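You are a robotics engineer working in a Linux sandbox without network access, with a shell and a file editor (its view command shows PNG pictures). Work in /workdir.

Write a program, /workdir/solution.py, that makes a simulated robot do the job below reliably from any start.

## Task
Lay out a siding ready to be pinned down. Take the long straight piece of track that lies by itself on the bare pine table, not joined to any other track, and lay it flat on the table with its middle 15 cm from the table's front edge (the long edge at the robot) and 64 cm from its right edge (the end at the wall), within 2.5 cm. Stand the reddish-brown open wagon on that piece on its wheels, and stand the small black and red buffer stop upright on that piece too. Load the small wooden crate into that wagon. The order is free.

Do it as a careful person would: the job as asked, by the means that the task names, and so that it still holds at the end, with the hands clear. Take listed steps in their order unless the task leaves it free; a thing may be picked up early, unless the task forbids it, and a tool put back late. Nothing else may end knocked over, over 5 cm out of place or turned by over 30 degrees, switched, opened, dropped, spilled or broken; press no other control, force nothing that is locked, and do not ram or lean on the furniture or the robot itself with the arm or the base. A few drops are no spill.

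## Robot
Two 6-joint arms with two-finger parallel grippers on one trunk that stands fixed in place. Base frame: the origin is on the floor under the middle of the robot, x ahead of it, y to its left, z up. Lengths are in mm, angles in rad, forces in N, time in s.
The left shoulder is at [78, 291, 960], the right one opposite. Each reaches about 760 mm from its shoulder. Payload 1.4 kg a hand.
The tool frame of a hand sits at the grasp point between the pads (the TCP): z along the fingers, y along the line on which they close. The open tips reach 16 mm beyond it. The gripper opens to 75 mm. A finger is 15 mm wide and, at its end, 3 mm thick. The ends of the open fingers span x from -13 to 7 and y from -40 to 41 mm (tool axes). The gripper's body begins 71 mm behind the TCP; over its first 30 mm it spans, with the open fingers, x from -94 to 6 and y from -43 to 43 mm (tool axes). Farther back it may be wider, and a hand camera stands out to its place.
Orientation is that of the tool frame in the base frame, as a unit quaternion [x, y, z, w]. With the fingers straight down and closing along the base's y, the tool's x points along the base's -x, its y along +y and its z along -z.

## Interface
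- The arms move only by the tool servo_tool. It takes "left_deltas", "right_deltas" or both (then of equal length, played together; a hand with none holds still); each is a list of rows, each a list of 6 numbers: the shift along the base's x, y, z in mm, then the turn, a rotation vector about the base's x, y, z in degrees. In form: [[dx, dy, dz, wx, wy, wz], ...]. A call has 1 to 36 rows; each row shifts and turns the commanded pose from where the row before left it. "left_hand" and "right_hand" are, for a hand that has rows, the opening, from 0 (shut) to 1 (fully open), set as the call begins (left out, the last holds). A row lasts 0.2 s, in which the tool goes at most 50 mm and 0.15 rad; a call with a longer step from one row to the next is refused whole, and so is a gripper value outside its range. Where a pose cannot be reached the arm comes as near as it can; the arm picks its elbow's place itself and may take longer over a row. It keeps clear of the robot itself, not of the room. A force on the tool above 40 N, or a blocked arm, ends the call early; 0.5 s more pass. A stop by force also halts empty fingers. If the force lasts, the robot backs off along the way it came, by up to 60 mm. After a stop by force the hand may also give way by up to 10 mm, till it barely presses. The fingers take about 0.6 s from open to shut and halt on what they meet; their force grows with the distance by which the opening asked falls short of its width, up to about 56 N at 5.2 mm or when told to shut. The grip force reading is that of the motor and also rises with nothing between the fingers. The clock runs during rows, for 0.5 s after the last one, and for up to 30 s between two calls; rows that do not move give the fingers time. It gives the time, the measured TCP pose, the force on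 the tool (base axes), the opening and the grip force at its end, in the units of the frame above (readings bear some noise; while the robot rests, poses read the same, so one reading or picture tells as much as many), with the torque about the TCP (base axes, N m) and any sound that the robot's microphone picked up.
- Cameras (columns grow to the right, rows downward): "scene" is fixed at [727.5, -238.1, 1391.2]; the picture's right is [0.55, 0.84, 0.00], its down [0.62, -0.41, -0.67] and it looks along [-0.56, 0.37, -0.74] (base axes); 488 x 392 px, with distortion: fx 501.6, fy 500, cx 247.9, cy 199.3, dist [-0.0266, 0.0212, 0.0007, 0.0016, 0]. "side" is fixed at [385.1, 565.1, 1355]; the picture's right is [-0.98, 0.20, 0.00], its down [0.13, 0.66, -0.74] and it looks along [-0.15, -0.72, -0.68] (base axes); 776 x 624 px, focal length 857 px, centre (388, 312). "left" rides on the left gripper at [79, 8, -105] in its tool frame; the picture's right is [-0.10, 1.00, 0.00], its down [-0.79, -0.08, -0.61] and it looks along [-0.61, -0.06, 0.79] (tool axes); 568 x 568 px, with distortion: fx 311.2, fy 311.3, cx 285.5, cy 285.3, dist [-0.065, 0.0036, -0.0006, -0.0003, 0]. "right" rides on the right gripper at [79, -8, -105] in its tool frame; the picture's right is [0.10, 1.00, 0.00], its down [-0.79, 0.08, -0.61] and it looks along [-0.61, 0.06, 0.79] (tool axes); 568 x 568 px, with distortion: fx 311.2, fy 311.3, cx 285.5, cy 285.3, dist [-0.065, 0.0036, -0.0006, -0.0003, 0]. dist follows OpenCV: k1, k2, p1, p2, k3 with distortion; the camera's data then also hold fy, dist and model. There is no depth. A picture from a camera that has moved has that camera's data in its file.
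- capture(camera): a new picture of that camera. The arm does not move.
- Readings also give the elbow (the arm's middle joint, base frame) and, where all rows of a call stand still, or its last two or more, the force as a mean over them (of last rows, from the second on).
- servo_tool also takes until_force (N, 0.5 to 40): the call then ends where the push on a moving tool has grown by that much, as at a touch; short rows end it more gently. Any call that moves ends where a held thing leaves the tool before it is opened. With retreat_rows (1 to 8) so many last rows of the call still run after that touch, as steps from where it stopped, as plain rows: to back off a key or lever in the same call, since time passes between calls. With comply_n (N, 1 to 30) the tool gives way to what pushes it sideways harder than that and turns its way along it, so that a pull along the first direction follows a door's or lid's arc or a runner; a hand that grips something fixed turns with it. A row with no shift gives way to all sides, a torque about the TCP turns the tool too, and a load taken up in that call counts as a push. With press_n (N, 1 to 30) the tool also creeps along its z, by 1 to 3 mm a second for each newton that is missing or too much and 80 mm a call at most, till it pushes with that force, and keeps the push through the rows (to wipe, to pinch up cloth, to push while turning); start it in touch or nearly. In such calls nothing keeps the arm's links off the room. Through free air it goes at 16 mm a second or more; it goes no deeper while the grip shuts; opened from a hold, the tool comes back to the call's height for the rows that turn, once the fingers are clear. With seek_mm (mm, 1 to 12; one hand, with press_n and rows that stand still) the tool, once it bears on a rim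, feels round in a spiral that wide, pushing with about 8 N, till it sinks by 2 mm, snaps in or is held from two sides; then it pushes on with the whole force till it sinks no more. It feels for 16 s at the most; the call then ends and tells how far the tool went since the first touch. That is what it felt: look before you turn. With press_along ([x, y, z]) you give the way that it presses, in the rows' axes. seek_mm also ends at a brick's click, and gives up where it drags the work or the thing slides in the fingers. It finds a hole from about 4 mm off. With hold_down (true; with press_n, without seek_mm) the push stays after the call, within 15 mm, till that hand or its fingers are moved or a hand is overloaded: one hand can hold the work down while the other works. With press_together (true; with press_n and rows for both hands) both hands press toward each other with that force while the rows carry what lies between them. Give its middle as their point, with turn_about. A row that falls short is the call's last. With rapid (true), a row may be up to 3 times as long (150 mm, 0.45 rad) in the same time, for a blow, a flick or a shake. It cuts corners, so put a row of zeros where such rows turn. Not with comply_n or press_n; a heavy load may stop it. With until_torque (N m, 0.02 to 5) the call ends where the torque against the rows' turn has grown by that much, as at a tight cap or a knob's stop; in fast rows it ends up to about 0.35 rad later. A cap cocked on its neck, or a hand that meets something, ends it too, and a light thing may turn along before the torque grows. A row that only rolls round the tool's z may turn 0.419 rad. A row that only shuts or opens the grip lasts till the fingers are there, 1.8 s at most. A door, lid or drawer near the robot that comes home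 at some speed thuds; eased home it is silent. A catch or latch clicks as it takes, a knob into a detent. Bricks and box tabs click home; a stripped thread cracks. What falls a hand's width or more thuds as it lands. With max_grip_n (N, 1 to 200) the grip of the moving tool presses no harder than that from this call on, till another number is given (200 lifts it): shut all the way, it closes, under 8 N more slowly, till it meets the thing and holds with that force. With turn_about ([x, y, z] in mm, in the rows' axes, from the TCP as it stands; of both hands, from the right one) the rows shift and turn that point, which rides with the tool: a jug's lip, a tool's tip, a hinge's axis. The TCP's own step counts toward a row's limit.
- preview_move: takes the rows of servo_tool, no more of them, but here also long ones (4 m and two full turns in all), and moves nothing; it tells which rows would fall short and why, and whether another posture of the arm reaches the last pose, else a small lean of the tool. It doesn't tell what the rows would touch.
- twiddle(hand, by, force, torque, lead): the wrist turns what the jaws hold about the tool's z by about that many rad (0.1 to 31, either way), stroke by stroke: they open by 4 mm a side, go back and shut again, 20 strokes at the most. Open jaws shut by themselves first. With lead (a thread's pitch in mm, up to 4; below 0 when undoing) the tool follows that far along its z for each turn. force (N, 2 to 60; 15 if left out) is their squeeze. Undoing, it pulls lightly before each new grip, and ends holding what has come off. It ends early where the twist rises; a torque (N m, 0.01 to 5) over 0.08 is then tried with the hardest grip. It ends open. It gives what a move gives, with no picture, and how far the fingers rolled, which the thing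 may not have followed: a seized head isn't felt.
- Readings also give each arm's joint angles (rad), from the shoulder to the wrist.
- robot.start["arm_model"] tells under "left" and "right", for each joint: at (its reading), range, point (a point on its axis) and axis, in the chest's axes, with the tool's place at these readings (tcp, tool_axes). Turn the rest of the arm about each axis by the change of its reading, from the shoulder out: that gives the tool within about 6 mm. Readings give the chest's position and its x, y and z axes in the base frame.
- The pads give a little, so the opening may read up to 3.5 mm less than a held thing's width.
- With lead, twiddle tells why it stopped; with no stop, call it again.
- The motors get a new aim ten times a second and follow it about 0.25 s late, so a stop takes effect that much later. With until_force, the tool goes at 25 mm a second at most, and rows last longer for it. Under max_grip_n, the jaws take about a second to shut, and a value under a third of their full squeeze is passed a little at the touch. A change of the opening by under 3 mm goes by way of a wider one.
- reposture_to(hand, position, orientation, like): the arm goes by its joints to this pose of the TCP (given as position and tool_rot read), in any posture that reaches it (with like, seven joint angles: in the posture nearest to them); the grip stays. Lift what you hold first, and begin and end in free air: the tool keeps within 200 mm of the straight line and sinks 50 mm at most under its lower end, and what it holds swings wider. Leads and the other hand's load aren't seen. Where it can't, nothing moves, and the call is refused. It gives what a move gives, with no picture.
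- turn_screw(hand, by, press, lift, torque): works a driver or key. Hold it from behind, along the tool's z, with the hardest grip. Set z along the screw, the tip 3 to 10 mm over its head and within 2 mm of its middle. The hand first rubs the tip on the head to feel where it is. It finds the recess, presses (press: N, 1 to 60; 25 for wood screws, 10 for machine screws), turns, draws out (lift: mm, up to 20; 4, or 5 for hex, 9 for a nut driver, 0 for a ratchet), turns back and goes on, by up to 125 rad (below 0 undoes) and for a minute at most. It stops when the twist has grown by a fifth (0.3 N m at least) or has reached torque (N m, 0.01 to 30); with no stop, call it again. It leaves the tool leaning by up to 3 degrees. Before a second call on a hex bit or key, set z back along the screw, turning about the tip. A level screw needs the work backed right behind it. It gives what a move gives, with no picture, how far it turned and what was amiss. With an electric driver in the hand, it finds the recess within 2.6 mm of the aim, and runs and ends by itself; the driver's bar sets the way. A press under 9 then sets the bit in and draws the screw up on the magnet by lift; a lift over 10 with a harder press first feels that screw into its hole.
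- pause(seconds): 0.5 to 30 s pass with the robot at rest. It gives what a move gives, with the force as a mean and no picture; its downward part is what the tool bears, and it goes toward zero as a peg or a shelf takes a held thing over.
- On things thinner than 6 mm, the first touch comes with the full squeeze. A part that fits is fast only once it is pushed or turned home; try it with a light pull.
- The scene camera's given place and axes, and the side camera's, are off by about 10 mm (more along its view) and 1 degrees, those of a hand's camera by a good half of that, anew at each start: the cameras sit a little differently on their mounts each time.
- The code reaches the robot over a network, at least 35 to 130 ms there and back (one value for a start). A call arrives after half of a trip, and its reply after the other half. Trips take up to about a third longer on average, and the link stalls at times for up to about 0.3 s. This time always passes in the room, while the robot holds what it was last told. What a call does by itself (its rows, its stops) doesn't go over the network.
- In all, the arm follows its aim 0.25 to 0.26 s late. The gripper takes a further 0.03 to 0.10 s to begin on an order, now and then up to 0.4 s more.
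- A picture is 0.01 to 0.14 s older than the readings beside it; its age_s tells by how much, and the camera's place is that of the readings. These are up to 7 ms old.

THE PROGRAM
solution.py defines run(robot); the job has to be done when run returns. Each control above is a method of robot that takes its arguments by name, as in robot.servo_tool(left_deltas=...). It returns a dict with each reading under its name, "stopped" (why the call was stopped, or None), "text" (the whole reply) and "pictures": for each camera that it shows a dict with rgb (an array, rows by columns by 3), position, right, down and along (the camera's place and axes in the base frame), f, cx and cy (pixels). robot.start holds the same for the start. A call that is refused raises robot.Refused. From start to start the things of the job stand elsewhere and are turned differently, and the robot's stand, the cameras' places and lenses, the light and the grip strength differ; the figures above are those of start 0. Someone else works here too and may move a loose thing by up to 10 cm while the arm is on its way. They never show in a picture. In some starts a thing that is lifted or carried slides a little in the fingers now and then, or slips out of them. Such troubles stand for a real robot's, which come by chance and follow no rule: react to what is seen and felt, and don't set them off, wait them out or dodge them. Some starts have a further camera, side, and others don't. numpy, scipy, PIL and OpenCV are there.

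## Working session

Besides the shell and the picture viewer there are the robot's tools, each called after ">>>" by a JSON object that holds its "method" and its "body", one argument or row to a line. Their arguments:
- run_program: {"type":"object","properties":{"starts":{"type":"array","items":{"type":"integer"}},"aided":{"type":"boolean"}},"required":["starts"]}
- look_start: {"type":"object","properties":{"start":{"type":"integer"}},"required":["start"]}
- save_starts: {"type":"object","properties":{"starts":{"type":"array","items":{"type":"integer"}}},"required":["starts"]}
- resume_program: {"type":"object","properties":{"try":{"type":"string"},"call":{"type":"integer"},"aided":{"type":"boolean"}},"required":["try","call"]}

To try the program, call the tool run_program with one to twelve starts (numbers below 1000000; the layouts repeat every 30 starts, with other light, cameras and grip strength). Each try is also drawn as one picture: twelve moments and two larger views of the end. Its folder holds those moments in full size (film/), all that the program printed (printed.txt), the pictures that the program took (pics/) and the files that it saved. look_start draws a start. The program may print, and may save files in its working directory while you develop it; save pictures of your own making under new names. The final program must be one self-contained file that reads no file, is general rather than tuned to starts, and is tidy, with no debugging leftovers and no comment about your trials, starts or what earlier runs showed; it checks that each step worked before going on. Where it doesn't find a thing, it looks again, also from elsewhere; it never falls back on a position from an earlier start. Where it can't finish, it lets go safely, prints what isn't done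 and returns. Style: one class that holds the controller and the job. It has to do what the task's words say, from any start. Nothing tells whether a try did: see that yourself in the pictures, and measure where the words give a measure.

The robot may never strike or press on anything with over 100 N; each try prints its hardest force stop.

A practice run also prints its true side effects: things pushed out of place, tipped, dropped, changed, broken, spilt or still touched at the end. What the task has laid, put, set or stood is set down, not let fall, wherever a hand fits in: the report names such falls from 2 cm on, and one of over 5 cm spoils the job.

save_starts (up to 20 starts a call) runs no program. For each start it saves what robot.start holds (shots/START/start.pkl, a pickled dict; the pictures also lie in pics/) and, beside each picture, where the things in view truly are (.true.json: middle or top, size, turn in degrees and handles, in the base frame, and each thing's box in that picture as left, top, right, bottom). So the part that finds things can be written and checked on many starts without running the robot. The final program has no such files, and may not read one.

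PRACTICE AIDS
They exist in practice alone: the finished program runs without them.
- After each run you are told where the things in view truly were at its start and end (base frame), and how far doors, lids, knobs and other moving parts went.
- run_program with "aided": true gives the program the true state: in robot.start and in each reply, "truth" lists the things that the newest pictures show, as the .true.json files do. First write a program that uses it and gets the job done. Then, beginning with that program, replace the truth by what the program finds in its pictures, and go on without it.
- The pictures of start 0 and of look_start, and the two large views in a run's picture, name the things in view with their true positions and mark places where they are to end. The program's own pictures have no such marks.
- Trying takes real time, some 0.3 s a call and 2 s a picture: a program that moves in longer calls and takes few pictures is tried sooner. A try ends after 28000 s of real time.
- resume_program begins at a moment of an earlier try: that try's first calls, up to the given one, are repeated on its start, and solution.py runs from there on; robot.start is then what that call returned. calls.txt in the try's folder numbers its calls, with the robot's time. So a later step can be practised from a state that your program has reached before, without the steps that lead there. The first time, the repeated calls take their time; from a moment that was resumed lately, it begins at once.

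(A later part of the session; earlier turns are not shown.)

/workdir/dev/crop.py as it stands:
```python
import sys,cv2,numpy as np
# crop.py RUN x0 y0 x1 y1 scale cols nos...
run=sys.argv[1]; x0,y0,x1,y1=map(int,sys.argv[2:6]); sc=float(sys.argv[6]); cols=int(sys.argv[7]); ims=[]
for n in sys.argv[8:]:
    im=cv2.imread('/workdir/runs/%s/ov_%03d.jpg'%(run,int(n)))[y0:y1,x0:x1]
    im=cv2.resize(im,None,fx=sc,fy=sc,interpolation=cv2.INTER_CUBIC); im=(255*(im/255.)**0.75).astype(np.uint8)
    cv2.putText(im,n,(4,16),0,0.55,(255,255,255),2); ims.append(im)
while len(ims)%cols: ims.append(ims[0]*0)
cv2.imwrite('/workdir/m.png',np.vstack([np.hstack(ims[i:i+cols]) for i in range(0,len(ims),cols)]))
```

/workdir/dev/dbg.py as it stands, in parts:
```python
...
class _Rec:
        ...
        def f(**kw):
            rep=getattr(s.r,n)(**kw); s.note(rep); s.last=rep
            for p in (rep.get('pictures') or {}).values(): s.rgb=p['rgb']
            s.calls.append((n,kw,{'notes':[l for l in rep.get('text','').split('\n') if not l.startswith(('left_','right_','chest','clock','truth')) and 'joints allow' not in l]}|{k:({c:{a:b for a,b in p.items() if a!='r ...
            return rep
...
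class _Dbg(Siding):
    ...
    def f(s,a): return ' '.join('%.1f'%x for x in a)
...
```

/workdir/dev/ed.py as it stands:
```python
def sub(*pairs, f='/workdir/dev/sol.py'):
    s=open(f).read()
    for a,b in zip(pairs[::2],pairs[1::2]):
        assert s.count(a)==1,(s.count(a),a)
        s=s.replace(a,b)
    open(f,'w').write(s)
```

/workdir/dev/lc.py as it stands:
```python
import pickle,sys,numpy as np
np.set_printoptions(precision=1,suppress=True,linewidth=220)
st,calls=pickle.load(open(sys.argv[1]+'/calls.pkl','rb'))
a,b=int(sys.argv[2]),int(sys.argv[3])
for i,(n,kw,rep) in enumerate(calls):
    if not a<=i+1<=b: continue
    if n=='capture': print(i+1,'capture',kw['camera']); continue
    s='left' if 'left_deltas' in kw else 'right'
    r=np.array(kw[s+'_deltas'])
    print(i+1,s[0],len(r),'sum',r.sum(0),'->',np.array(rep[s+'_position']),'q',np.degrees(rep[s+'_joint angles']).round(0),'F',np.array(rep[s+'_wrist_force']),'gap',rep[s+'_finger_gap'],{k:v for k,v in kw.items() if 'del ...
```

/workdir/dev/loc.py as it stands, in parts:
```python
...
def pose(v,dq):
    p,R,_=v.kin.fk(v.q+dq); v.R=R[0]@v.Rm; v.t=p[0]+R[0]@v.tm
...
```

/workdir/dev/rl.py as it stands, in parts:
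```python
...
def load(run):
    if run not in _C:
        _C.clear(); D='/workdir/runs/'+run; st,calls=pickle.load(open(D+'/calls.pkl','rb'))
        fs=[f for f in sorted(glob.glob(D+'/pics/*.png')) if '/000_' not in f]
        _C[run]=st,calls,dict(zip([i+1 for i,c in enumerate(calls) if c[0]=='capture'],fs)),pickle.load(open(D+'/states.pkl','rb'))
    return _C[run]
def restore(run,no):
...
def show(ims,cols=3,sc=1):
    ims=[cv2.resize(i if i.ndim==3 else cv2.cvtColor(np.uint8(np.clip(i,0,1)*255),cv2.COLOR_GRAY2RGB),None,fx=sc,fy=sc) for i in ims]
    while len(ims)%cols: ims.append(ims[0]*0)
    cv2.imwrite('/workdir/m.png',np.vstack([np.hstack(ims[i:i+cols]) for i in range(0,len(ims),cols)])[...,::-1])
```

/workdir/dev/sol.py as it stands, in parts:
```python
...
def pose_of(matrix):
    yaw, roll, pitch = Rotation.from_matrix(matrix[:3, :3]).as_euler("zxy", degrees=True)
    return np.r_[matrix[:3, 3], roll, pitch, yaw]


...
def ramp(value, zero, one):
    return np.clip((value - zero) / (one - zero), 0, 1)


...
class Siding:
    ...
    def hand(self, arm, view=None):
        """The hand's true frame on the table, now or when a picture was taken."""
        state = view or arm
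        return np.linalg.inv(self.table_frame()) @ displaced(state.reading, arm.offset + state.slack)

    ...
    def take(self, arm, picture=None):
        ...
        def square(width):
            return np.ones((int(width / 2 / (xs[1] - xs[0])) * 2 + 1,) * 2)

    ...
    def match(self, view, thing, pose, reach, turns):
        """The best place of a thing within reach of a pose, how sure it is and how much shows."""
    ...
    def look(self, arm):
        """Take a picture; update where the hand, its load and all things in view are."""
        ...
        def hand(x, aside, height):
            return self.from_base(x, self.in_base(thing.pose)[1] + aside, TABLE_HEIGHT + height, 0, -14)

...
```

```bash
cd /workdir/dev; awk '$1>=139 && $1<=211' ../runs/029_start46/log.txt | cut -c1-250;  python3 lc.py ../runs/029_start46 170 199 | cut -c1-240
```

```text
139   240s   look l tip 161.1 147.2 54.4  tr(304.0 147.5 0.2) wa(306.9 144.7 -184.7) bu(172.4 147.2 -0.3) f98p54b111t64w26b62 T trk(301 288) 
139   240s DONE buffer stop placed True rel -131.6 0.1 5.2 0.0 0.0 -0.5 goal 304.6 150.0 T stop rel -127.3 0.0 12.0 yaw 0 tilt 0
139   240s TRANSFER crate 
142   251s   look r tip 365.4 262.0 59.1  cr(354.3 262.4 21.1) b144b12c32 T trk(301 288) 
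142   251s grasp crate right cost 13.1 hold 0.0 0.0 13.5 32.0 -0.0 90.0 gap 38.0 to wagon 0.0 0.0 17.0 0.0 0.0 270.0
146   257s     settle x3 0.5 1.0 1.5 0.3 -0.0 -0.0
147   257s   look r tip 353.4 259.5 19.1  tr(304.0 161.0 -0.2) cr(354.3 262.3 28.8) b140b9t13c24 T trk(301 288) 
151   262s     settle x4 0.4 1.3 2.2 0.3 -0.1 0.0
152   262s   look r tip 351.7 261.7 20.4  cr(353.4 261.8 27.5) b154b7c23t18 T trk(301 288) 
153   263s     settle x1 0.2 -0.9 -1.5 -0.2 -0.1 0.2
154   263s   look r tip 352.4 263.3 24.9  cr(353.9 262.0 23.8) b152b9c35t9 T trk(301 288) 
155   264s     settle x1 -0.2 0.5 1.2 0.4 0.1 -0.2
156   264s   look r tip 355.0 260.9 21.5  cr(353.7 262.3 22.6) b148b13c32t15 T trk(301 288) 
160   269s     settle x4 -0.7 -0.4 -2.0 -0.1 0.1 -0.0
161   269s   look r tip 355.9 262.8 16.4  cr(353.3 262.6 23.8) b141b8c30t13 T trk(301 288) 
165   273s     settle x4 -1.8 0.1 -2.0 0.2 0.2 0.2
166   273s   look r tip 356.3 262.7 16.2  cr(353.8 262.5 23.6) b142b8c32t17 T trk(301 288) 
170   277s     settle x4 -1.8 -0.6 -2.1 -0.1 0.2 0.1
171   277s   look r tip 356.5 263.2 16.0  cr(353.5 261.7 28.8) b139b8c27t13 T trk(301 288) 
175   282s     settle x4 -2.4 0.3 -2.3 0.1 0.3 0.2
176   282s   look r tip 357.2 261.3 16.1  cr(353.0 262.2 27.2) b142b7c32t33 T trk(301 288) 
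178   285s   held gap 17.4 -8.0 -0.0 -13.9 0.0 32.6 -90.0
179   288s TROUBLE the right arm did not get where it was sent
180   289s TRANSFER crate 
181   291s     settle x1 1.7 1.1 2.4 0.3 0.0 -0.4
182   291s   look r tip 325.9 255.7 61.9  HELD(0.0 0.0 0.0 0.0 0.0 0.0) at(325.4 256.2 45.9 -0.3 0.4 32.0) b201b5 T crate rel 23.3 105.4 42.0 yaw -58 tilt 21
184   295s   look r tip 298.9 159.9 61.7  tr(296.2 151.0 0.9) HELD(0.0 0.0 0.0 0.0 0.0 0.0) at(298.1 160.1 45.7 0.6 0.4 85.7) f62b102t64 T crate rel 6.4 6.4 48.0 yaw -2 tilt 21
188   301s     settle x4 -0.2 -3.4 -2.8 -0.7 -0.2 0.2
189   301s   look r tip 298.9 165.2 38.9  tr(296.2 150.3 -0.9) HELD(0.0 0.0 0.0 0.0 0.0 0.0) at(298.0 165.5 22.9 0.8 0.5 85.5) f55b90t119 T crate rel 10.4 13.6 32.0 yaw -3 tilt 2
190   304s TROUBLE the right arm did not get where it was sent
191   305s TRANSFER crate 
193   307s     settle x2 0.8 2.0 -1.6 0.6 -0.1 0.2
194   307s   look r tip 247.0 91.7 39.7  HELD(0.0 0.0 0.0 0.0 0.0 0.0) at(246.3 91.6 23.7 -0.5 -0.1 90.0) f97b69 T crate rel -4.2 0.1 33.0 yaw -2 tilt 18
196   314s   look r tip 249.5 86.4 33.6  tr(243.5 86.7 2.3) wa(255.1 67.0 96.2) HELD(0.0 0.0 0.0 0.0 0.0 0.0) at(248.9 88.5 17.7 4.8 2.3 0.5) p152b88b8t222w53 T crate rel -13.3 -16.5 32.0 yaw -90 tilt 19
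197   316s TROUBLE the right arm did not get where it was sent
198   318s TRANSFER crate aside
199   319s     settle x1 0.2 -0.6 -2.2 -0.1 -0.3 0.2
200   319s   look r tip 244.1 53.5 60.3  tr(256.9 61.1 -3.7) wa(249.6 48.8 94.7) bu(138.6 64.9 -1.1) HELD(0.0 0.0 0.0 0.0 0.0 0.0) at(244.0 54.2 44.3 -0.0 0.4 -0.4) p161b116t204w42b33 T crate rel -18.9 -23.3 59.0 yaw -85 tilt 24
202   323s   look r tip 245.6 217.7 61.9  HELD(0.0 0.0 0.0 0.0 0.0 0.0) at(245.9 218.4 45.9 0.1 -0.8 -1.3) p186b167b53 T crate rel -34.7 141.5 60.0 yaw -85 tilt 24
203   326s     settle x1 -0.7 -1.0 0.6 0.1 -0.0 0.0
204   326s   look r tip 246.4 219.8 21.1  HELD(0.0 0.0 0.0 0.0 0.0 0.0) at(246.5 220.5 5.1 -0.0 -0.2 -0.0) p185b158b41 T crate rel -34.1 143.6 19.0 yaw -83 tilt 24
205   327s   release at 244.1 220.0 -2.2 0.1 0.1 0.1 F [0.3, -0.2, 2.4]
209   332s   look r tip 244.8 216.7 53.0  cr(246.8 203.8 5.4) p189b186b45c35 T trk(269 201) 
209   332s DONE crate placed False rel -19.3 141.7 0.0 0.0 0.0 9.1 goal 304.6 150.0 T crate rel -34.7 141.5 8.0 yaw -81 tilt 0
209   332s look_over ['track', 'wagon', 'buffer stop', 'crate']
211   338s   look r tip 171.2 133.5 168.9  tr(256.8 60.6 -4.4) wa(252.3 41.4 91.4) bu(143.5 69.3 -2.7) cr(247.8 204.0 6.1) f79p138b104b19t92w62b37c20 T trk(269 201) 
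211   338s TRANSFER wagon aside
170 r 2 sum [-1.8  1.  -2.2  0.2  0.3  0. ] -> [530.3  36.  778. ] q [ 32.  63.   0.  59.  29.  70. -27.] F [ 0.7 -3.1  8.6] gap 37.8  
171 capture right
172 r 3 sum [-0.  -0.3  0.1  0.3 -0.4  5.3] -> [529.6  33.8 777.7] q [ 31.  63.   0.  58.  31.  67. -32.] F [-4.2 -6.2  8.1] gap 37.8  
173 r 2 sum [-2.9  4.6 -2.3  0.1  0.3  1.2] -> [529.5  34.1 777.6] q [ 31.  64.   0.  56.  33.  67. -32.] F [-8.9 -8.2  8.9] gap 37.8  
174 r 2 sum [-1.2  2.8 -0.2  0.8 -0.4  0.4] -> [529.6  34.8 777.8] q [ 31.  64.   0.  56.  32.  67. -32.] F [ 1.9 -3.7 11.5] gap 37.8  
175 r 2 sum [-0.4  2.8  2.4  0.7 -0.3  0.2] -> [529.4  34.9 777.8] q [ 31.  64.   0.  56.  32.  67. -33.] F [-0.3 -4.8 10.4] gap 37.8  
176 capture right
177 r 2 sum [0. 0. 0. 0. 0. 0.] -> [534.6  35.4 777.9] q [ 31.  63.   0.  58.  30.  68. -33.] F [-3.7 -7.5  8.5] gap 17.4 {'max_grip_n': 12, 'right_hand': 0.0} 
178 r 2 sum [0. 0. 0. 0. 0. 0.] -> [534.6  35.4 777.9] q [ 31.  63.   0.  58.  30.  68. -33.] F [-3.9 -7.8  9.1] gap 17.4  
179 r 7 sum [ 2.4 -1.6 50.7  0.7  1.8 -0.3] -> [509.8  53.4 797.5] q [ 32.  63.   0.  54.  37.  62. -33.] F [-0.4 -1.   0.3] gap 17.4  
180 r 3 sum [-0.1 -0.1 10.   0.  -0.  -0. ] -> [507.7  51.8 798.6] q [ 32.  63.   0.  53.  39.  62. -33.] F [-1.6  0.  -2.1] gap 17.4  
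181 r 5 sum [-3.5  0.5 23.8 -2.1 -5.2 -0.1] -> [503.4  53.  823.2] q [ 34.  57.   0.  59.  36.  66. -33.] F [ 6.3  4.6 -0.8] gap 17.4  
182 capture right
183 r 18 sum [-84.5 -65.5   1.8   0.8  -0.9  53.2] -> [421.  -10.7 828.6] q [ 31.  50.   0.  69.  65.  54. -98.] F [ 7.3  4.3 -0.9] gap 17.4  
184 capture right
185 r 5 sum [ -1.   -0.1 -35.9  -1.5   0.5  -0.1] -> [427.2  -5.7 812.2] q [ 31.  52.   0.  70.  60.  54. -98.] F [-0.4 -1.4  2.4] gap 17.4  
186 r 3 sum [-5.1 -4.1 -8.7 -1.7  1.8  0. ] -> [421.5  -7.9 807.1] q [ 31.  53.   0.  69.  61.  54. -98.] F [-5.2 -1.9  3.7] gap 17.4  
187 r 2 sum [-1.4 -3.2 -8.6 -0.8  0.1  0.2] -> [422.6  -7.3 806.3] q [ 31.  53.   0.  69.  61.  54. -98.] F [ 2.2 -0.6  6.7] gap 17.4  
188 r 2 sum [-1.2 -3.5 -5.3 -0.8  0.3 -0.1] -> [423.5  -8.2 803.7] q [ 31.  53.   0.  70.  61.  54. -98.] F [4.4 2.2 7.4] gap 17.4  
189 capture right
190 r 9 sum [-92.2 -16.7   2.4  -0.4  -0.7   4.5] -> [347.6 -15.7 800. ] q [ 36.  37.   0. 100.  42.  54. -97.] F [4.2 1.  7.6] gap 17.4  
191 r 3 sum [ 1.4  1.  12.3  0.1 -0.1 -0. ] -> [336.4 -23.3 801. ] q [ 36.  36.   0. 100.  45.  55. -97.] F [3.2 1.8 3.6] gap 17.4  
192 r 2 sum [-1.6 -0.3 -7.9 -0.8  2.3  0.3] -> [334.1 -24.3 800.7] q [ 36.  37.   0.  98.  48.  54. -97.] F [-2.  -1.6  6.7] gap 17.4  
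193 r 2 sum [ 5.3  1.9 -2.   0.5 -0.8  0. ] -> [335.2 -23.7 800.5] q [ 36.  38.   0.  98.  48.  54. -97.] F [-2.7 -2.2  7. ] gap 17.4  
194 capture right
195 r 27 sum [-21.8  -3.6  -1.1  -2.   -9.1 -90. ] -> [326.6 -24.7 798.3] q [ 43.  20.   0. 135. -13.  86.   5.] F [3.9 1.2 3.9] gap 17.4  
196 capture right
197 r 5 sum [ 2.6  3.6 27.4 -5.   1.7  0.8] -> [303.9 -37.7 801.5] q [ 45.  19.   0. 129.   5.  87.   5.] F [ 0.8 -1.5 -1.8] gap 17.4  
198 r 3 sum [-0.1 -0.1 10.   0.  -0.  -0. ] -> [303.5 -37.5 810.2] q [ 45.  18.   0. 128.   8.  87.   5.] F [ 1.   0.  -1.8] gap 17.4  
199 r 3 sum [-4.6 -3.3 11.4  3.8 -5.1 -0.9] -> [301.  -38.9 825.8] q [ 46.  11.   0. 134.   1.  89.   6.] F [2.9 1.5 0.7] gap 17.4  
```

```bash
cd /workdir/dev; cat > e23.py <<'EOF'
from rl import *
run='029_start46'
st,calls,fs,ST=load(run)
for no in (139,142,147,152,176,182,184,189,194):
    S,arm=restore(run,no); print(no,'wagon',S.wagon.known,S.wagon.pose,'track',S.track.pose[[0,1,5]],'hand',pose_of(S.hand(arm)),'slack',arm.slack,'off',arm.offset)
EOF
python3 e23.py; python3 crop.py 029_start46 0 0 568 568 0.7 4 139 142 147 176 182 184 189 194
```

```text
139 wagon True [ 308.93  146.87    5.2     0.      0.   -179.75] track [304.03 147.99   0.34] hand [161.12 146.76  54.63   0.01   8.79  -0.09] slack [ 0.45  0.45 -0.41 -0.44 -0.02 -0.36] off [ 1.52  1.4   1.37  1.02 -1.69 -1.07]
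142 wagon True [ 306.87  144.74    5.2     0.      0.   -184.7 ] track [304.03 147.46   0.17] hand [358.4  265.14  56.57  29.98  13.77 116.8 ] slack [ 0.36 -0.02 -2.15  0.2  -0.95  0.23] off [-0.14 -1.71  0.82 -3.51 -0.59  3.82]
147 wagon True [ 306.87  144.74    5.2     0.      0.   -184.7 ] track [304.03 147.46   0.17] hand [353.82 261.44  21.48  29.32  12.67 114.44] slack [ 2.73 -6.19  0.31 -0.18 -0.51 -0.43] off [ 0.3  -2.7   0.87 -3.54 -0.68  3.75]
152 wagon True [ 306.87  144.74    5.2     0.      0.   -184.7 ] track [304.03 161.    -0.16] hand [353.88 261.    20.84  27.39  16.78 122.84] slack [ 1.08 -7.12 -1.91 -0.43 -0.72 -0.23] off [ 0.24 -2.86  0.74 -3.56 -0.7   3.76]
176 wagon True [ 306.87  144.74    5.2     0.      0.   -184.7 ] track [304.03 160.08   1.05] hand [355.94 261.41  15.8   27.6   16.28 122.64] slack [ 3.   -7.53 -0.16 -0.4  -0.68 -0.18] off [ 0.23 -2.95  0.67 -3.57 -0.72  3.76]
182 wagon True [ 306.87  144.74    5.2     0.      0.   -184.7 ] track [304.03 159.18   1.63] hand [325.33 255.58  61.62  26.74  18.78 126.79] slack [ 3.74 -8.4   0.11 -0.46 -0.71 -0.15] off [ 0.3  -3.08  0.68 -3.58 -0.73  3.76]
184 wagon True [ 306.87  144.74    5.2     0.      0.   -184.7 ] track [304.03 159.18   1.63] hand [307.52 145.42  67.41   2.18  32.89 175.84] slack [ 4.12 -8.57  0.37 -0.13 -0.4  -0.43] off [ 0.39 -3.24  0.7  -3.57 -0.72  3.74]
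189 wagon False [ 306.87  144.74    5.2     0.      0.   -184.7 ] track [296.21 150.99   0.9 ] hand [298.99 163.51  36.82   3.03  32.75 176.63] slack [ 7.15  6.66 -4.58  0.48 -0.96 -0.1 ] off [ 1.49 -2.14 -0.02 -3.49 -0.87  3.73]
194 wagon False [ 306.87  144.74    5.2     0.      0.   -184.7 ] track [296.21 150.32  -0.93] hand [247.19  90.85  35.61  -0.62  32.68 179.83] slack [ 8.19  7.81 -2.53  0.75 -0.85 -0.1 ] off [ 1.57 -2.05  0.03 -3.48 -0.87  3.73]
```

View /workdir/m.png

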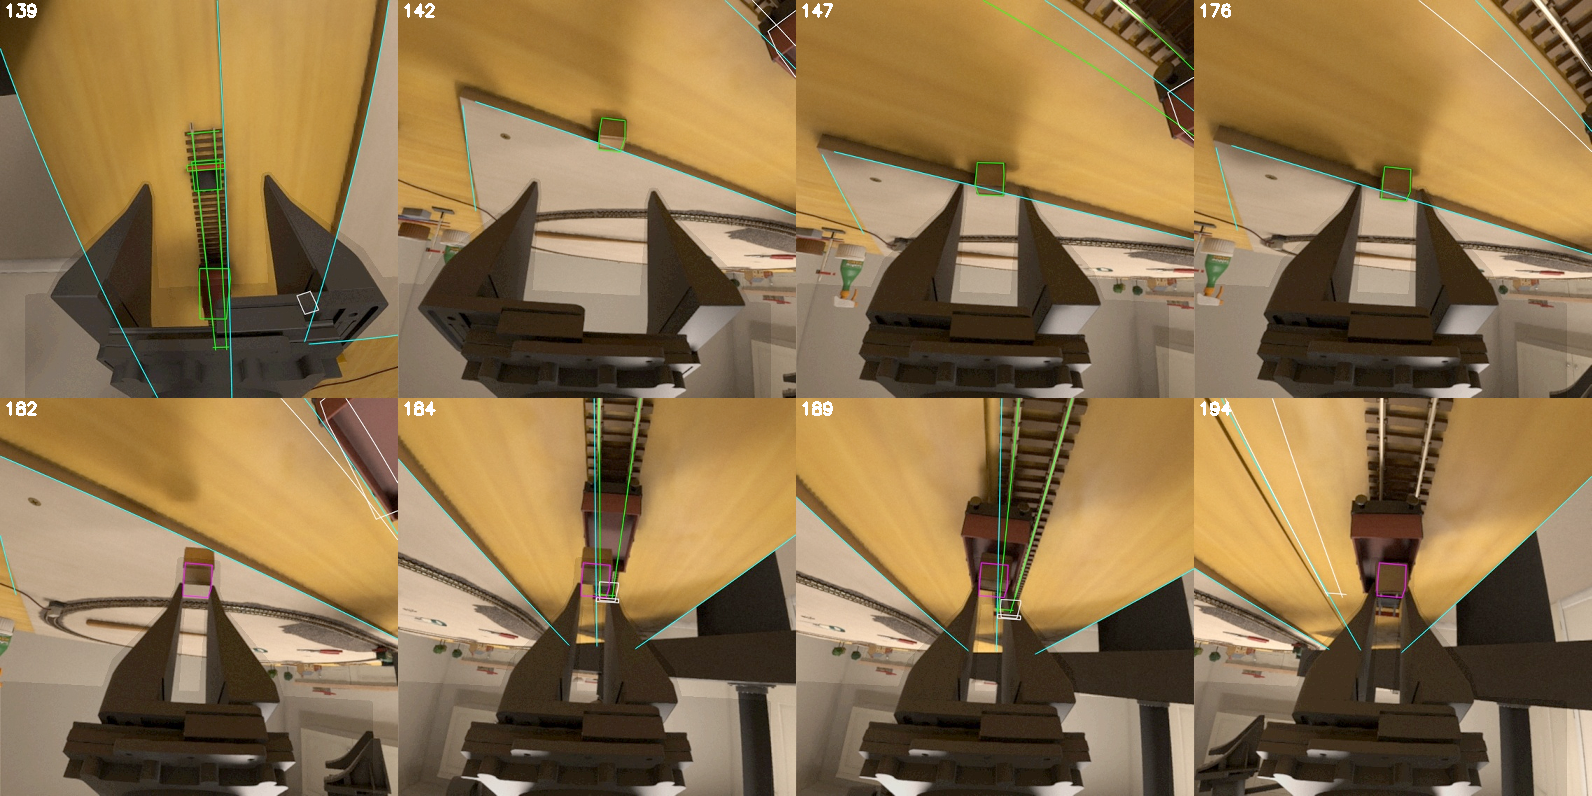

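```bash
cd /workdir/dev; cat > e24.py <<'EOF'
from rl import *
import sol
ims=[]
for run,no in (('029_start46',184),('029_start46',189),('029_start46',194)):
    S,arm=restore(run,no); S.wagon.known=False; v=S.look(arm)
    p=np.array([296,150,5.2,0,0,180.])
    h=S.match(v,S.wagon,p,22,np.arange(-12,13,3)); print(no,h.pose,h.sure,h.shown)
    ims+=[S.rgb,v.classes['red'],v.classes['pine'],v.classes['dark']]
show(ims,4,0.6)
EOF
python3 e24.py; cp sol.py /tmp/keep.py; cp sol_v21.py sol.py; cp ../m.png /tmp/m.png; python3 e24.py; cp /tmp/keep.py sol.py; cp /tmp/m.png ../m.png
```

```text
184 [306.81 153.33   5.2    0.     0.   180.  ] 0.28916389691185795 0.7999610060440632
189 [313.35 167.35   5.2    0.     0.   177.  ] 0.526225716381451 0.41526323774844487
194 [313.47 167.47   5.2    0.     0.   192.  ] 0.0 0.683666139922425
184 [307.64 153.33   5.2    0.     0.   180.  ] 0.29973740746662314 0.8071748878923767
189 [313.35 167.35   5.2    0.     0.   177.  ] 0.6084453019175426 0.41526323774844487
194 [313.46 167.46   5.2    0.     0.   192.  ] 0.0 0.685898353614889
```

View /workdir/m.png

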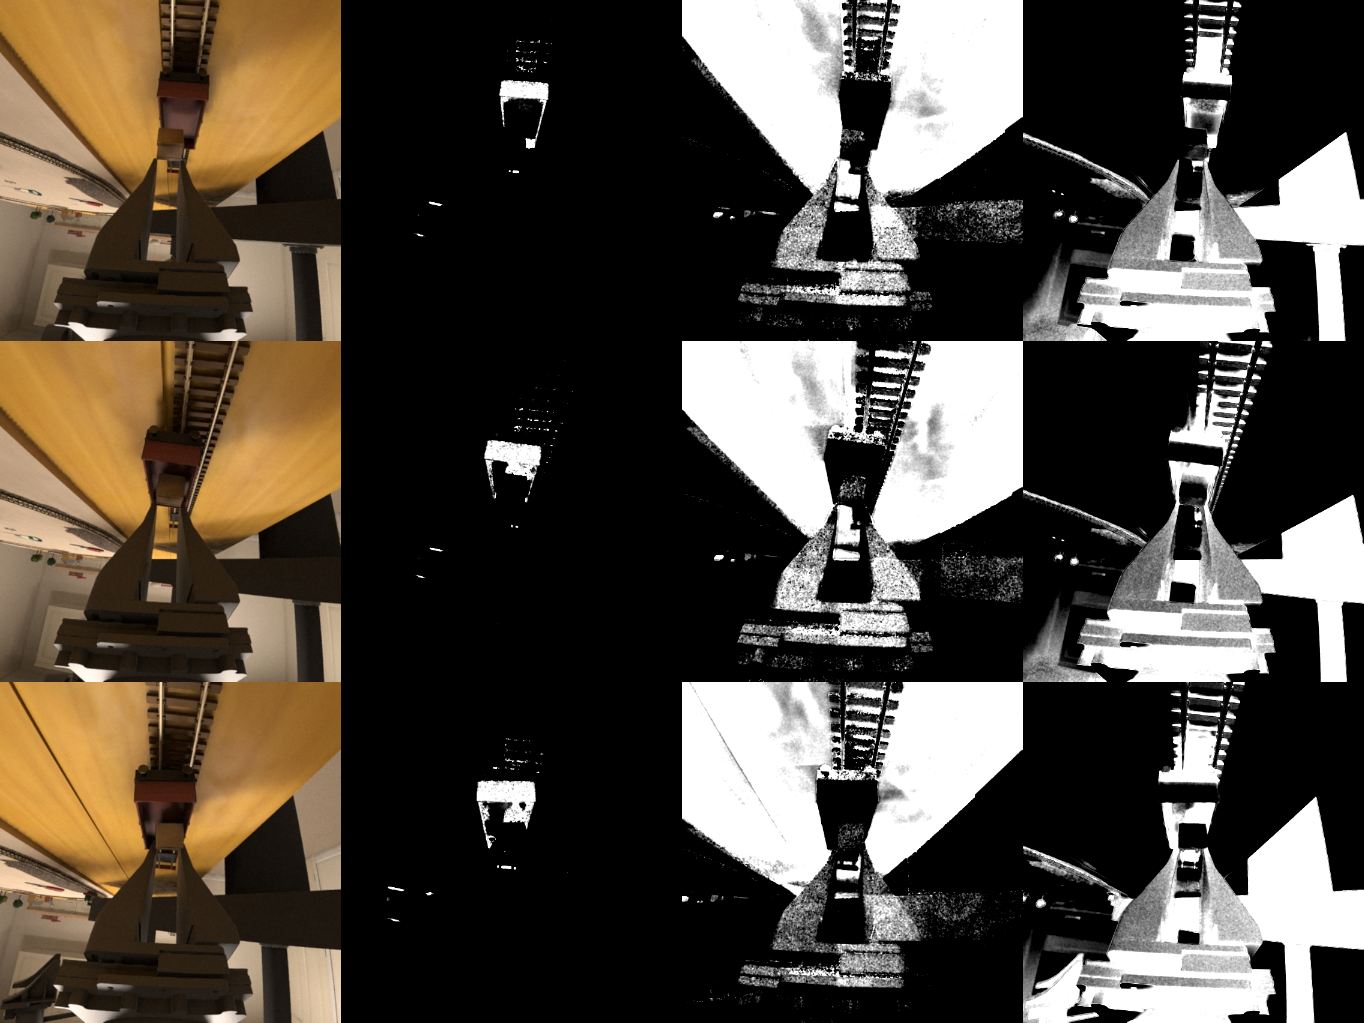

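```bash
cd /workdir/dev; cat > e25.py <<'EOF'
# weakest wagon matches among looks in which the wagon should show
from rl import *
import re
out=[]
for run in sys.argv[1:]:
    st,calls,fs,ST=load(run)
    for no in sorted(ST):
        S,arm=restore(run,no)
        if not S.wagon.known or S.wagon.held: continue
        if np.linalg.norm(S.hand(arm)[:2,3]-S.wagon.pose[:2])>70: continue
        hits=[]; f=S.follow
        def g(view,thing,pose):
            h=f(view,thing,pose)
            if thing is S.wagon: hits.append(h)
            return h
        S.follow=g; S.look(arm)
        if hits and hits[0].shown>0.3: print(run,no,'%.2f %.2f'%(hits[0].sure,hits[0].shown),S.wagon.pose[[0,1,5]].round(1),flush=True)
EOF
(timeout 560 python3 e25.py $(cd ../runs; ls -d 029* 026_start3* 023_start36) > /tmp/a.txt 2>&1 & timeout 560 python3 e25.py $(cd ../runs; ls -d 026_start4* 026_start53 023_start5* 023_start3[123] 022_start[35]*) > /tmp/b.txt 2>&1; wait); cat /tmp/a.txt /tmp/b.txt > w0.txt; wc -l w0.txt; sort -k3 -n w0.txt | head -30
```

```text
321 w0.txt
023_start53 88 0.00 1.00 [429.7  68.7   0.1]
029_start46 184 0.29 0.81 [ 306.9  144.7 -184.7]
023_start53 169 0.45 1.00 [281.8 148.2   1.3]
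026_start39 170 0.50 1.00 [360.3 149.7   0.2]
023_start33 173 0.53 0.92 [307.4 148.4   0.1]
026_start40 180 0.53 1.00 [304.4 148.6  -0.3]
023_start31 102 0.56 1.00 [ 350.4  221.4 -180.4]
029_start45 166 0.56 1.00 [ 310.   149.9 -179.5]
023_start53 172 0.58 1.00 [277.6 152.1  -0.2]
023_start53 177 0.59 1.00 [277.7 152.1  -0.1]
029_start46 200 0.62 0.69 [249.6  48.8  94.7]
023_start32 206 0.63 1.00 [370.  147.8  -0.6]
023_start53 321 0.63 1.00 [275.  149.5  -0.1]
023_start33 253 0.66 1.00 [309.5 149.   -0.3]
026_start41 186 0.66 1.00 [310.3 146.9 179.3]
023_start58 181 0.67 1.00 [311.5 153.    0.6]
026_start34 222 0.67 1.00 [258.3 151.7 180.1]
023_start53 323 0.70 1.00 [276.  149.5  -0.6]
026_start37 223 0.71 1.00 [364.1 149.3   0. ]
026_start40 171 0.74 0.37 [304.1 147.9   0.4]
023_start31 186 0.75 1.00 [ 362.2  147.6 -173.5]
026_start53 241 0.75 1.00 [281.2 153.4   0.6]
026_start35 188 0.76 1.00 [306.  149.  180.3]
029_start44 158 0.76 1.00 [300.7 145.9   0.1]
022_start50 190 0.77 1.00 [262.8 151.1 180.2]
023_start32 95 0.78 1.00 [434.5 234.9  55.6]
026_start53 243 0.78 1.00 [279.8 153.2   0.2]
029_start47 184 0.78 1.00 [302.7 154.1 180.3]
026_start42 197 0.80 1.00 [257.9 148.  180.1]
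023_start32 87 0.82 1.00 [436.5 230.7  55.6]
```

```bash
cd /workdir/dev; cat > e26.py <<'EOF'
from rl import *
ims=[]
for run,no in (('029_start46',184),('023_start53',169),('026_start39',170),('023_start33',173),('023_start31',102),('023_start53',59)):
    S,arm=restore(run,no); v=S.take(arm); c=np.s_[20:340,140:460] if no!=59 else np.s_[0:320,248:568]
    g,r=v.edges['grey'],v.edges['red']
    ims+=[S.rgb[c],v.classes['red'][c],(g/1.6)[c],(ramp(g,0.6,0.9)*ramp(r,-0.15,0.0))[c]]
show(ims,8,0.62)
EOF
python3 e26.py
```

```text
(no output)
```

View /workdir/m.png

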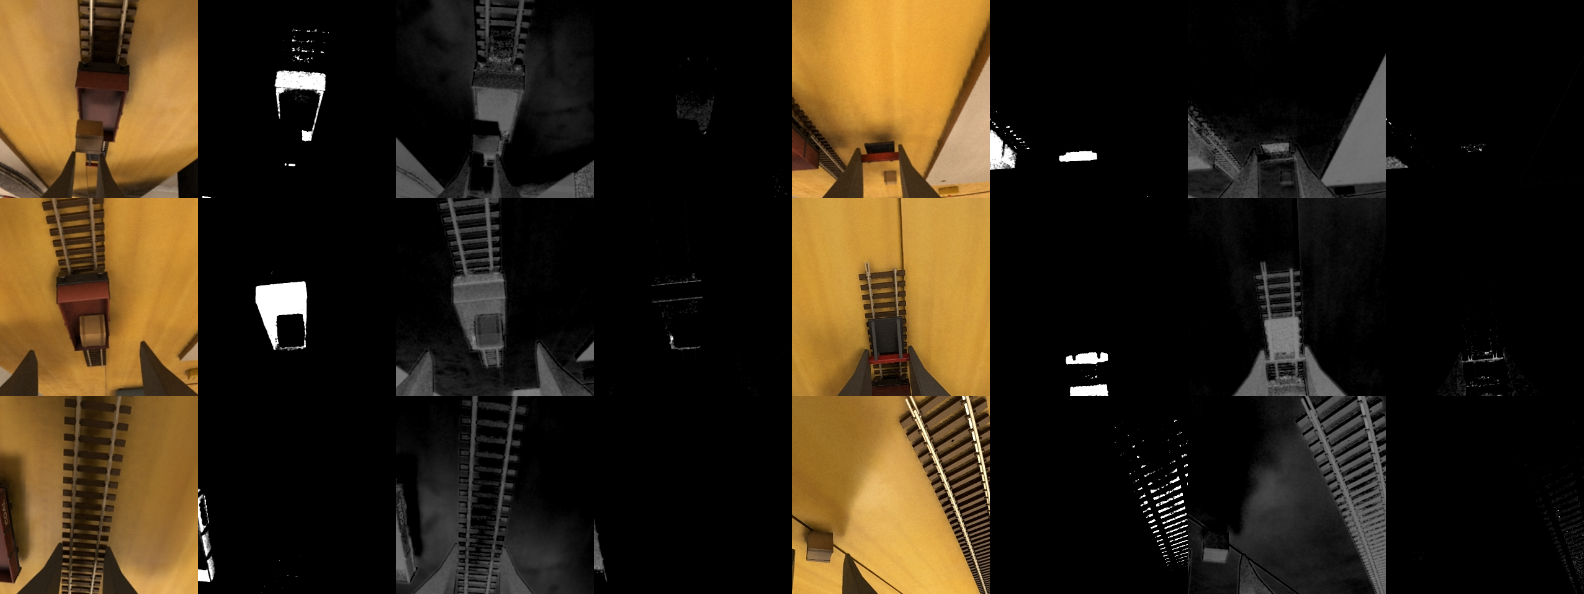

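```bash
cd /workdir/dev; cat > p.py <<'EOF'
from ed import sub
sub('''                image = np.maximum(image, cv2.morphologyEx(walls, cv2.MORPH_CLOSE, square(31)) - pine)
''','''                between = cv2.morphologyEx(walls, cv2.MORPH_CLOSE, square(31))
                image = np.maximum(image, np.maximum(between, 0.43 * cv2.dilate(walls, square(111))) - pine)
''')
EOF
python3 p.py
cat > e27.py <<'EOF'
# accumulated (command - reading) over runs of short moves
import pickle,glob,numpy as np
np.set_printoptions(precision=1,suppress=True,linewidth=200)
peaks=[]
for f in sorted(glob.glob('../runs/0*/calls.pkl')):
    if f[8:11]<'022' or f[8:11] in('024','025','027','028'): continue
    st,calls=pickle.load(open(f,'rb'))
    for s in('left','right'):
        p=np.array(st[s+'_position']); acc=np.zeros(3); top=(0,)
        for i,(n,kw,rep) in enumerate(calls):
            if s+'_deltas' not in kw or n!='servo_tool': continue
            r=np.array(kw[s+'_deltas']).sum(0); q=np.array(rep[s+'_position'])
            if np.linalg.norm(q-p)>15:
                if top[0]: peaks.append(top)
                acc=np.zeros(3); top=(0,)
            else:
                acc=acc+r[:3]-(q-p)
                if np.linalg.norm(acc)>top[0]: top=(np.linalg.norm(acc),f[8:-10],i+1,s,acc.copy(),rep[s+'_wrist_force'],rep[s+'_finger_gap'])
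            p=q
a=np.array([p[0] for p in peaks]); print(len(a),np.percentile(a,[50,75,90,95,98,99]))
for p in sorted(peaks,key=lambda p:-p[0])[:16]: print('%.1f'%p[0],*p[1:])
EOF
python3 e27.py
(timeout 500 python3 e25.py $(cd ../runs; ls -d 029* 026_start3* 023_start36) > /tmp/a.txt 2>&1 & timeout 500 python3 e25.py $(cd ../runs; ls -d 026_start4* 026_start53 023_start5* 023_start3[123] 022_start[35]*) > /tmp/b.txt 2>&1; wait); cat /tmp/a.txt /tmp/b.txt > w1.txt; sort -k3 -n w1.txt | head -14
```

```text
787 [ 3.9 10.7 16.8 18.9 20.8 21.6]
39.4 029_start46 177 right [-24.9  22.  -21.1] [-3.7, -7.5, 8.5] 17.4
27.3 026_start37 155 left [ 8.8 -3.2 25.7] [0.6, -1.2, -3.1] 32.1
26.7 023_start32 124 left [ 6.4 -5.7 25.4] [2.9, -2.4, -2.4] 32.2
23.4 026_start39 99 left [ 7.8 -3.7 21.7] [-0.4, 0.1, -2.1] 32.2
23.1 026_start37 163 left [ -8.6   7.8 -20. ] [3.0, -0.9, 2.0] 32.1
22.6 026_start41 167 left [ 3.6 -8.6 20.5] [-1.4, 1.7, -2.8] 37.8
22.4 023_start33 59 left [ 6.9 -4.8 20.8] [0.9, -0.5, -2.3] 32.4
21.6 023_start31 121 left [ 5.7 -3.9 20.5] [-0.7, 0.2, -2.2] 32.2
21.6 023_start53 260 right [ 5.6  6.9 19.7] [-4.8, -2.0, -2.4] 50.5
21.5 023_start32 73 right [ -9.9  -6.9 -17.8] [3.0, 2.7, 3.2] 50.4
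21.4 026_start35 50 left [ 5.9 -3.3 20.3] [0.6, -1.0, -1.6] 38.5
21.3 029_start43 110 right [ 6.2  5.9 19.5] [0.2, -0.3, -2.5] 29.4
21.2 023_start32 135 left [ -4.4   3.4 -20.4] [-0.5, -0.2, -0.4] 53.1
21.1 023_start31 59 left [ 8.4 -2.1 19.3] [1.8, -1.5, -0.9] 53.9
21.1 023_start33 140 left [ 6.6 -4.5 19.5] [0.1, -0.7, -2.9] 32.4
21.0 023_start32 89 right [ 4.1  3.5 20.3] [1.1, 0.3, -1.2] 52.9
023_start53 88 0.00 1.00 [429.7  68.7   0.1]
023_start53 169 0.37 1.00 [299.8 153.4 -18.9]
023_start33 173 0.45 0.93 [307.4 148.4  -0.2]
029_start46 184 0.47 0.82 [ 307.3  153.3 -181.1]
023_start53 172 0.48 1.00 [277.6 152.   -0.1]
023_start53 177 0.48 1.00 [277.7 152.1  -0.1]
023_start31 102 0.50 1.00 [ 350.4  221.4 -180.4]
026_start40 180 0.54 1.00 [304.4 148.6  -0.3]
022_start54 56 0.55 0.46 [381.6 131.   83.1]
026_start40 171 0.55 0.41 [304.1 148.4   0. ]
022_start54 54 0.56 0.47 [381.2 131.4  83.3]
029_start46 200 0.56 0.68 [249.1  48.7  95.6]
026_start39 170 0.57 1.00 [356.4 149.8  -0.4]
023_start32 206 0.59 1.00 [370.  147.8  -0.6]
```

```bash
cd /workdir/dev; cat > p.py <<'EOF'
from ed import sub
sub('0.43 * cv2.dilate(walls, square(111))','0.37 * cv2.dilate(walls, square(111))',
'''        around = max(image[window][ring].sum() / max((ring & valid).sum(), 1) for image in maps)
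''','''        maps = np.sign(maps) if thing is self.wagon else maps
        around = max(image[window][ring].sum() / max((ring & valid).sum(), 1) for image in maps)
''')
EOF
python3 p.py
(timeout 500 python3 e25.py $(cd ../runs; ls -d 029* 026_start3* 023_start36) > /tmp/a.txt 2>&1 & timeout 500 python3 e25.py $(cd ../runs; ls -d 026_start4* 026_start53 023_start5* 023_start3[123] 022_start[35]*) > /tmp/b.txt 2>&1; wait); cat /tmp/a.txt /tmp/b.txt > w1.txt; sort -k3 -n w1.txt | head -12
python3 - <<'EOF'
import numpy as np
def rd(f): return {tuple(l.split()[:2]):np.array(l.split('[')[1].strip(']\n').split(),float) for l in open(f) if '[' in l}
a,b=rd('w0.txt'),rd('w1.txt')
for k in a:
    if k in b and np.abs(a[k]-b[k]).max()>2: print(k,a[k],b[k])
EOF
```

```text
023_start53 88 0.00 1.00 [429.7  68.7   0.1]
023_start53 169 0.40 1.00 [281.8 148.2   1.3]
029_start46 184 0.50 0.81 [ 307.   153.3 -181.1]
023_start33 173 0.53 0.93 [307.4 148.4   0. ]
023_start53 172 0.60 1.00 [277.7 152.   -0.1]
023_start53 177 0.62 1.00 [278.1 152.   -0.1]
023_start31 102 0.63 1.00 [ 350.4  221.4 -180.4]
026_start40 180 0.65 1.00 [304.4 148.6  -0.3]
029_start46 200 0.66 0.68 [249.1  48.7  95.6]
026_start39 170 0.67 1.00 [360.3 149.7   0.3]
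029_start45 166 0.69 1.00 [ 305.8  149.8 -179.7]
026_start40 171 0.73 0.41 [304.1 148.4   0. ]
('023_start36', '203') [258.9 148.6   0.6] [252.9 148.6  -0.6]
('023_start36', '205') [259.1 148.7   0.4] [252.9 148.8  -0.4]
('026_start34', '214') [257.7 151.6 180.3] [250.5 151.8 179.7]
('026_start34', '216') [258.3 152.1 179.6] [251.6 152.1 179.6]
('026_start35', '175') [305.2 149.  180.6] [301.2 148.8 180.5]
('026_start35', '180') [306.7 148.9 180.1] [302.3 148.8 180. ]
('026_start35', '182') [306.4 149.1 179.2] [302.7 148.8 179.7]
('026_start37', '214') [363.9 149.4  -0.5] [354.1 149.1  -1.1]
('026_start37', '217') [ 3.638e+02  1.497e+02 -2.000e-01] [353.8 149.   -1.4]
('026_start39', '162') [ 3.601e+02  1.499e+02 -3.000e-01] [356.2 149.7  -0.5]
('026_start39', '164') [360.3 149.9   0. ] [356.8 149.8  -0.7]
('029_start43', '213') [ 258.   151.4 -179.4] [ 249.2  152.1 -179.7]
('029_start43', '216') [ 258.1  151.8 -178.9] [ 249.   152.  -179.8]
('029_start44', '148') [300.8 146.2   0.4] [2.985e+02 1.460e+02 1.000e-01]
('029_start44', '152') [ 3.006e+02  1.457e+02 -1.000e-01] [298.4 145.5  -0.4]
('029_start45', '160') [ 310.1  150.1 -179.2] [ 305.6  149.9 -179.4]
('029_start45', '166') [ 310.   149.9 -179.5] [ 305.8  149.8 -179.7]
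('029_start46', '184') [ 306.9  144.7 -184.7] [ 307.   153.3 -181.1]
('029_start46', '362') [ 255.2  148.4 -179.9] [ 250.5  148.2 -180.4]
('029_start46', '364') [ 254.9  148.1 -180. ] [ 249.9  148.2 -179.8]
('029_start47', '174') [302.  154.5 180.9] [295.3 155.  180.1]
('029_start47', '178') [302.4 154.4 180.1] [295.  154.7 179.6]
('029_start48', '195') [3.046e+02 1.484e+02 2.000e-01] [301.1 148.8  -0.4]
('029_start48', '197') [304.6 148.3   0. ] [301.3 148.4  -0.6]
('022_start38', '192') [310.5 149.6 180. ] [308.3 149.6 179.6]
('022_start50', '183') [262.6 151.4 179.4] [255.3 151.4 179.3]
('022_start50', '185') [262.6 151.4 179.9] [254.4 151.5 180. ]
('022_start54', '185') [309.2 152.1 179.8] [302.3 152.1 180. ]
('022_start54', '187') [309.4 152.1 179.7] [302.3 152.1 179.7]
('023_start31', '176') [ 359.3  149.4 -179.2] [ 349.8  149.3 -179.4]
('023_start31', '181') [ 360.5  149.7 -179.4] [ 349.   149.6 -179.6]
('023_start32', '87') [436.5 230.7  55.6] [433.2 225.9  55.8]
('023_start32', '90') [435.5 232.6  54.5] [435.6 232.1  56.7]
('023_start32', '199') [369.7 147.5  -0.6] [367.  147.4  -1.1]
('023_start32', '201') [369.7 147.5  -0.9] [366.8 147.4  -1.3]
('023_start33', '245') [3.078e+02 1.489e+02 1.000e-01] [ 3.007e+02  1.488e+02 -2.000e-01]
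('023_start33', '248') [3.093e+02 1.493e+02 2.000e-01] [ 3.013e+02  1.492e+02 -1.000e-01]
('023_start53', '301') [ 2.731e+02  1.495e+02 -1.000e-01] [269.3 149.4  -0.3]
('023_start53', '306') [ 2.743e+02  1.496e+02 -2.000e-01] [270.4 149.6  -0.4]
('023_start53', '311') [274.5 149.6  -0.3] [270.5 149.6  -0.4]
('023_start53', '316') [274.7 149.9  -0.3] [271.  149.8  -0.3]
('023_start58', '171') [ 3.110e+02  1.528e+02 -3.000e-01] [ 3.026e+02  1.530e+02 -2.000e-01]
('023_start58', '176') [3.115e+02 1.530e+02 3.000e-01] [ 3.032e+02  1.530e+02 -1.000e-01]
('026_start41', '178') [309.8 146.8 179.4] [302.7 146.9 179.1]
('026_start41', '180') [310.2 146.9 179.5] [302.4 147.  179.5]
('026_start42', '182') [258.3 148.7 180. ] [255.6 148.5 179.6]
('026_start42', '187') [258.5 148.7 180.2] [255.8 148.7 179.7]
('026_start53', '221') [280.1 153.3   0.5] [276.1 153.3   0.3]
('026_start53', '226') [280.5 153.3   0.4] [276.6 153.3   0.3]
('026_start53', '231') [280.5 153.7   0. ] [ 2.695e+02  1.537e+02 -1.000e-01]
('026_start53', '235') [281.7 153.7   0.5] [2.709e+02 1.536e+02 2.000e-01]
```

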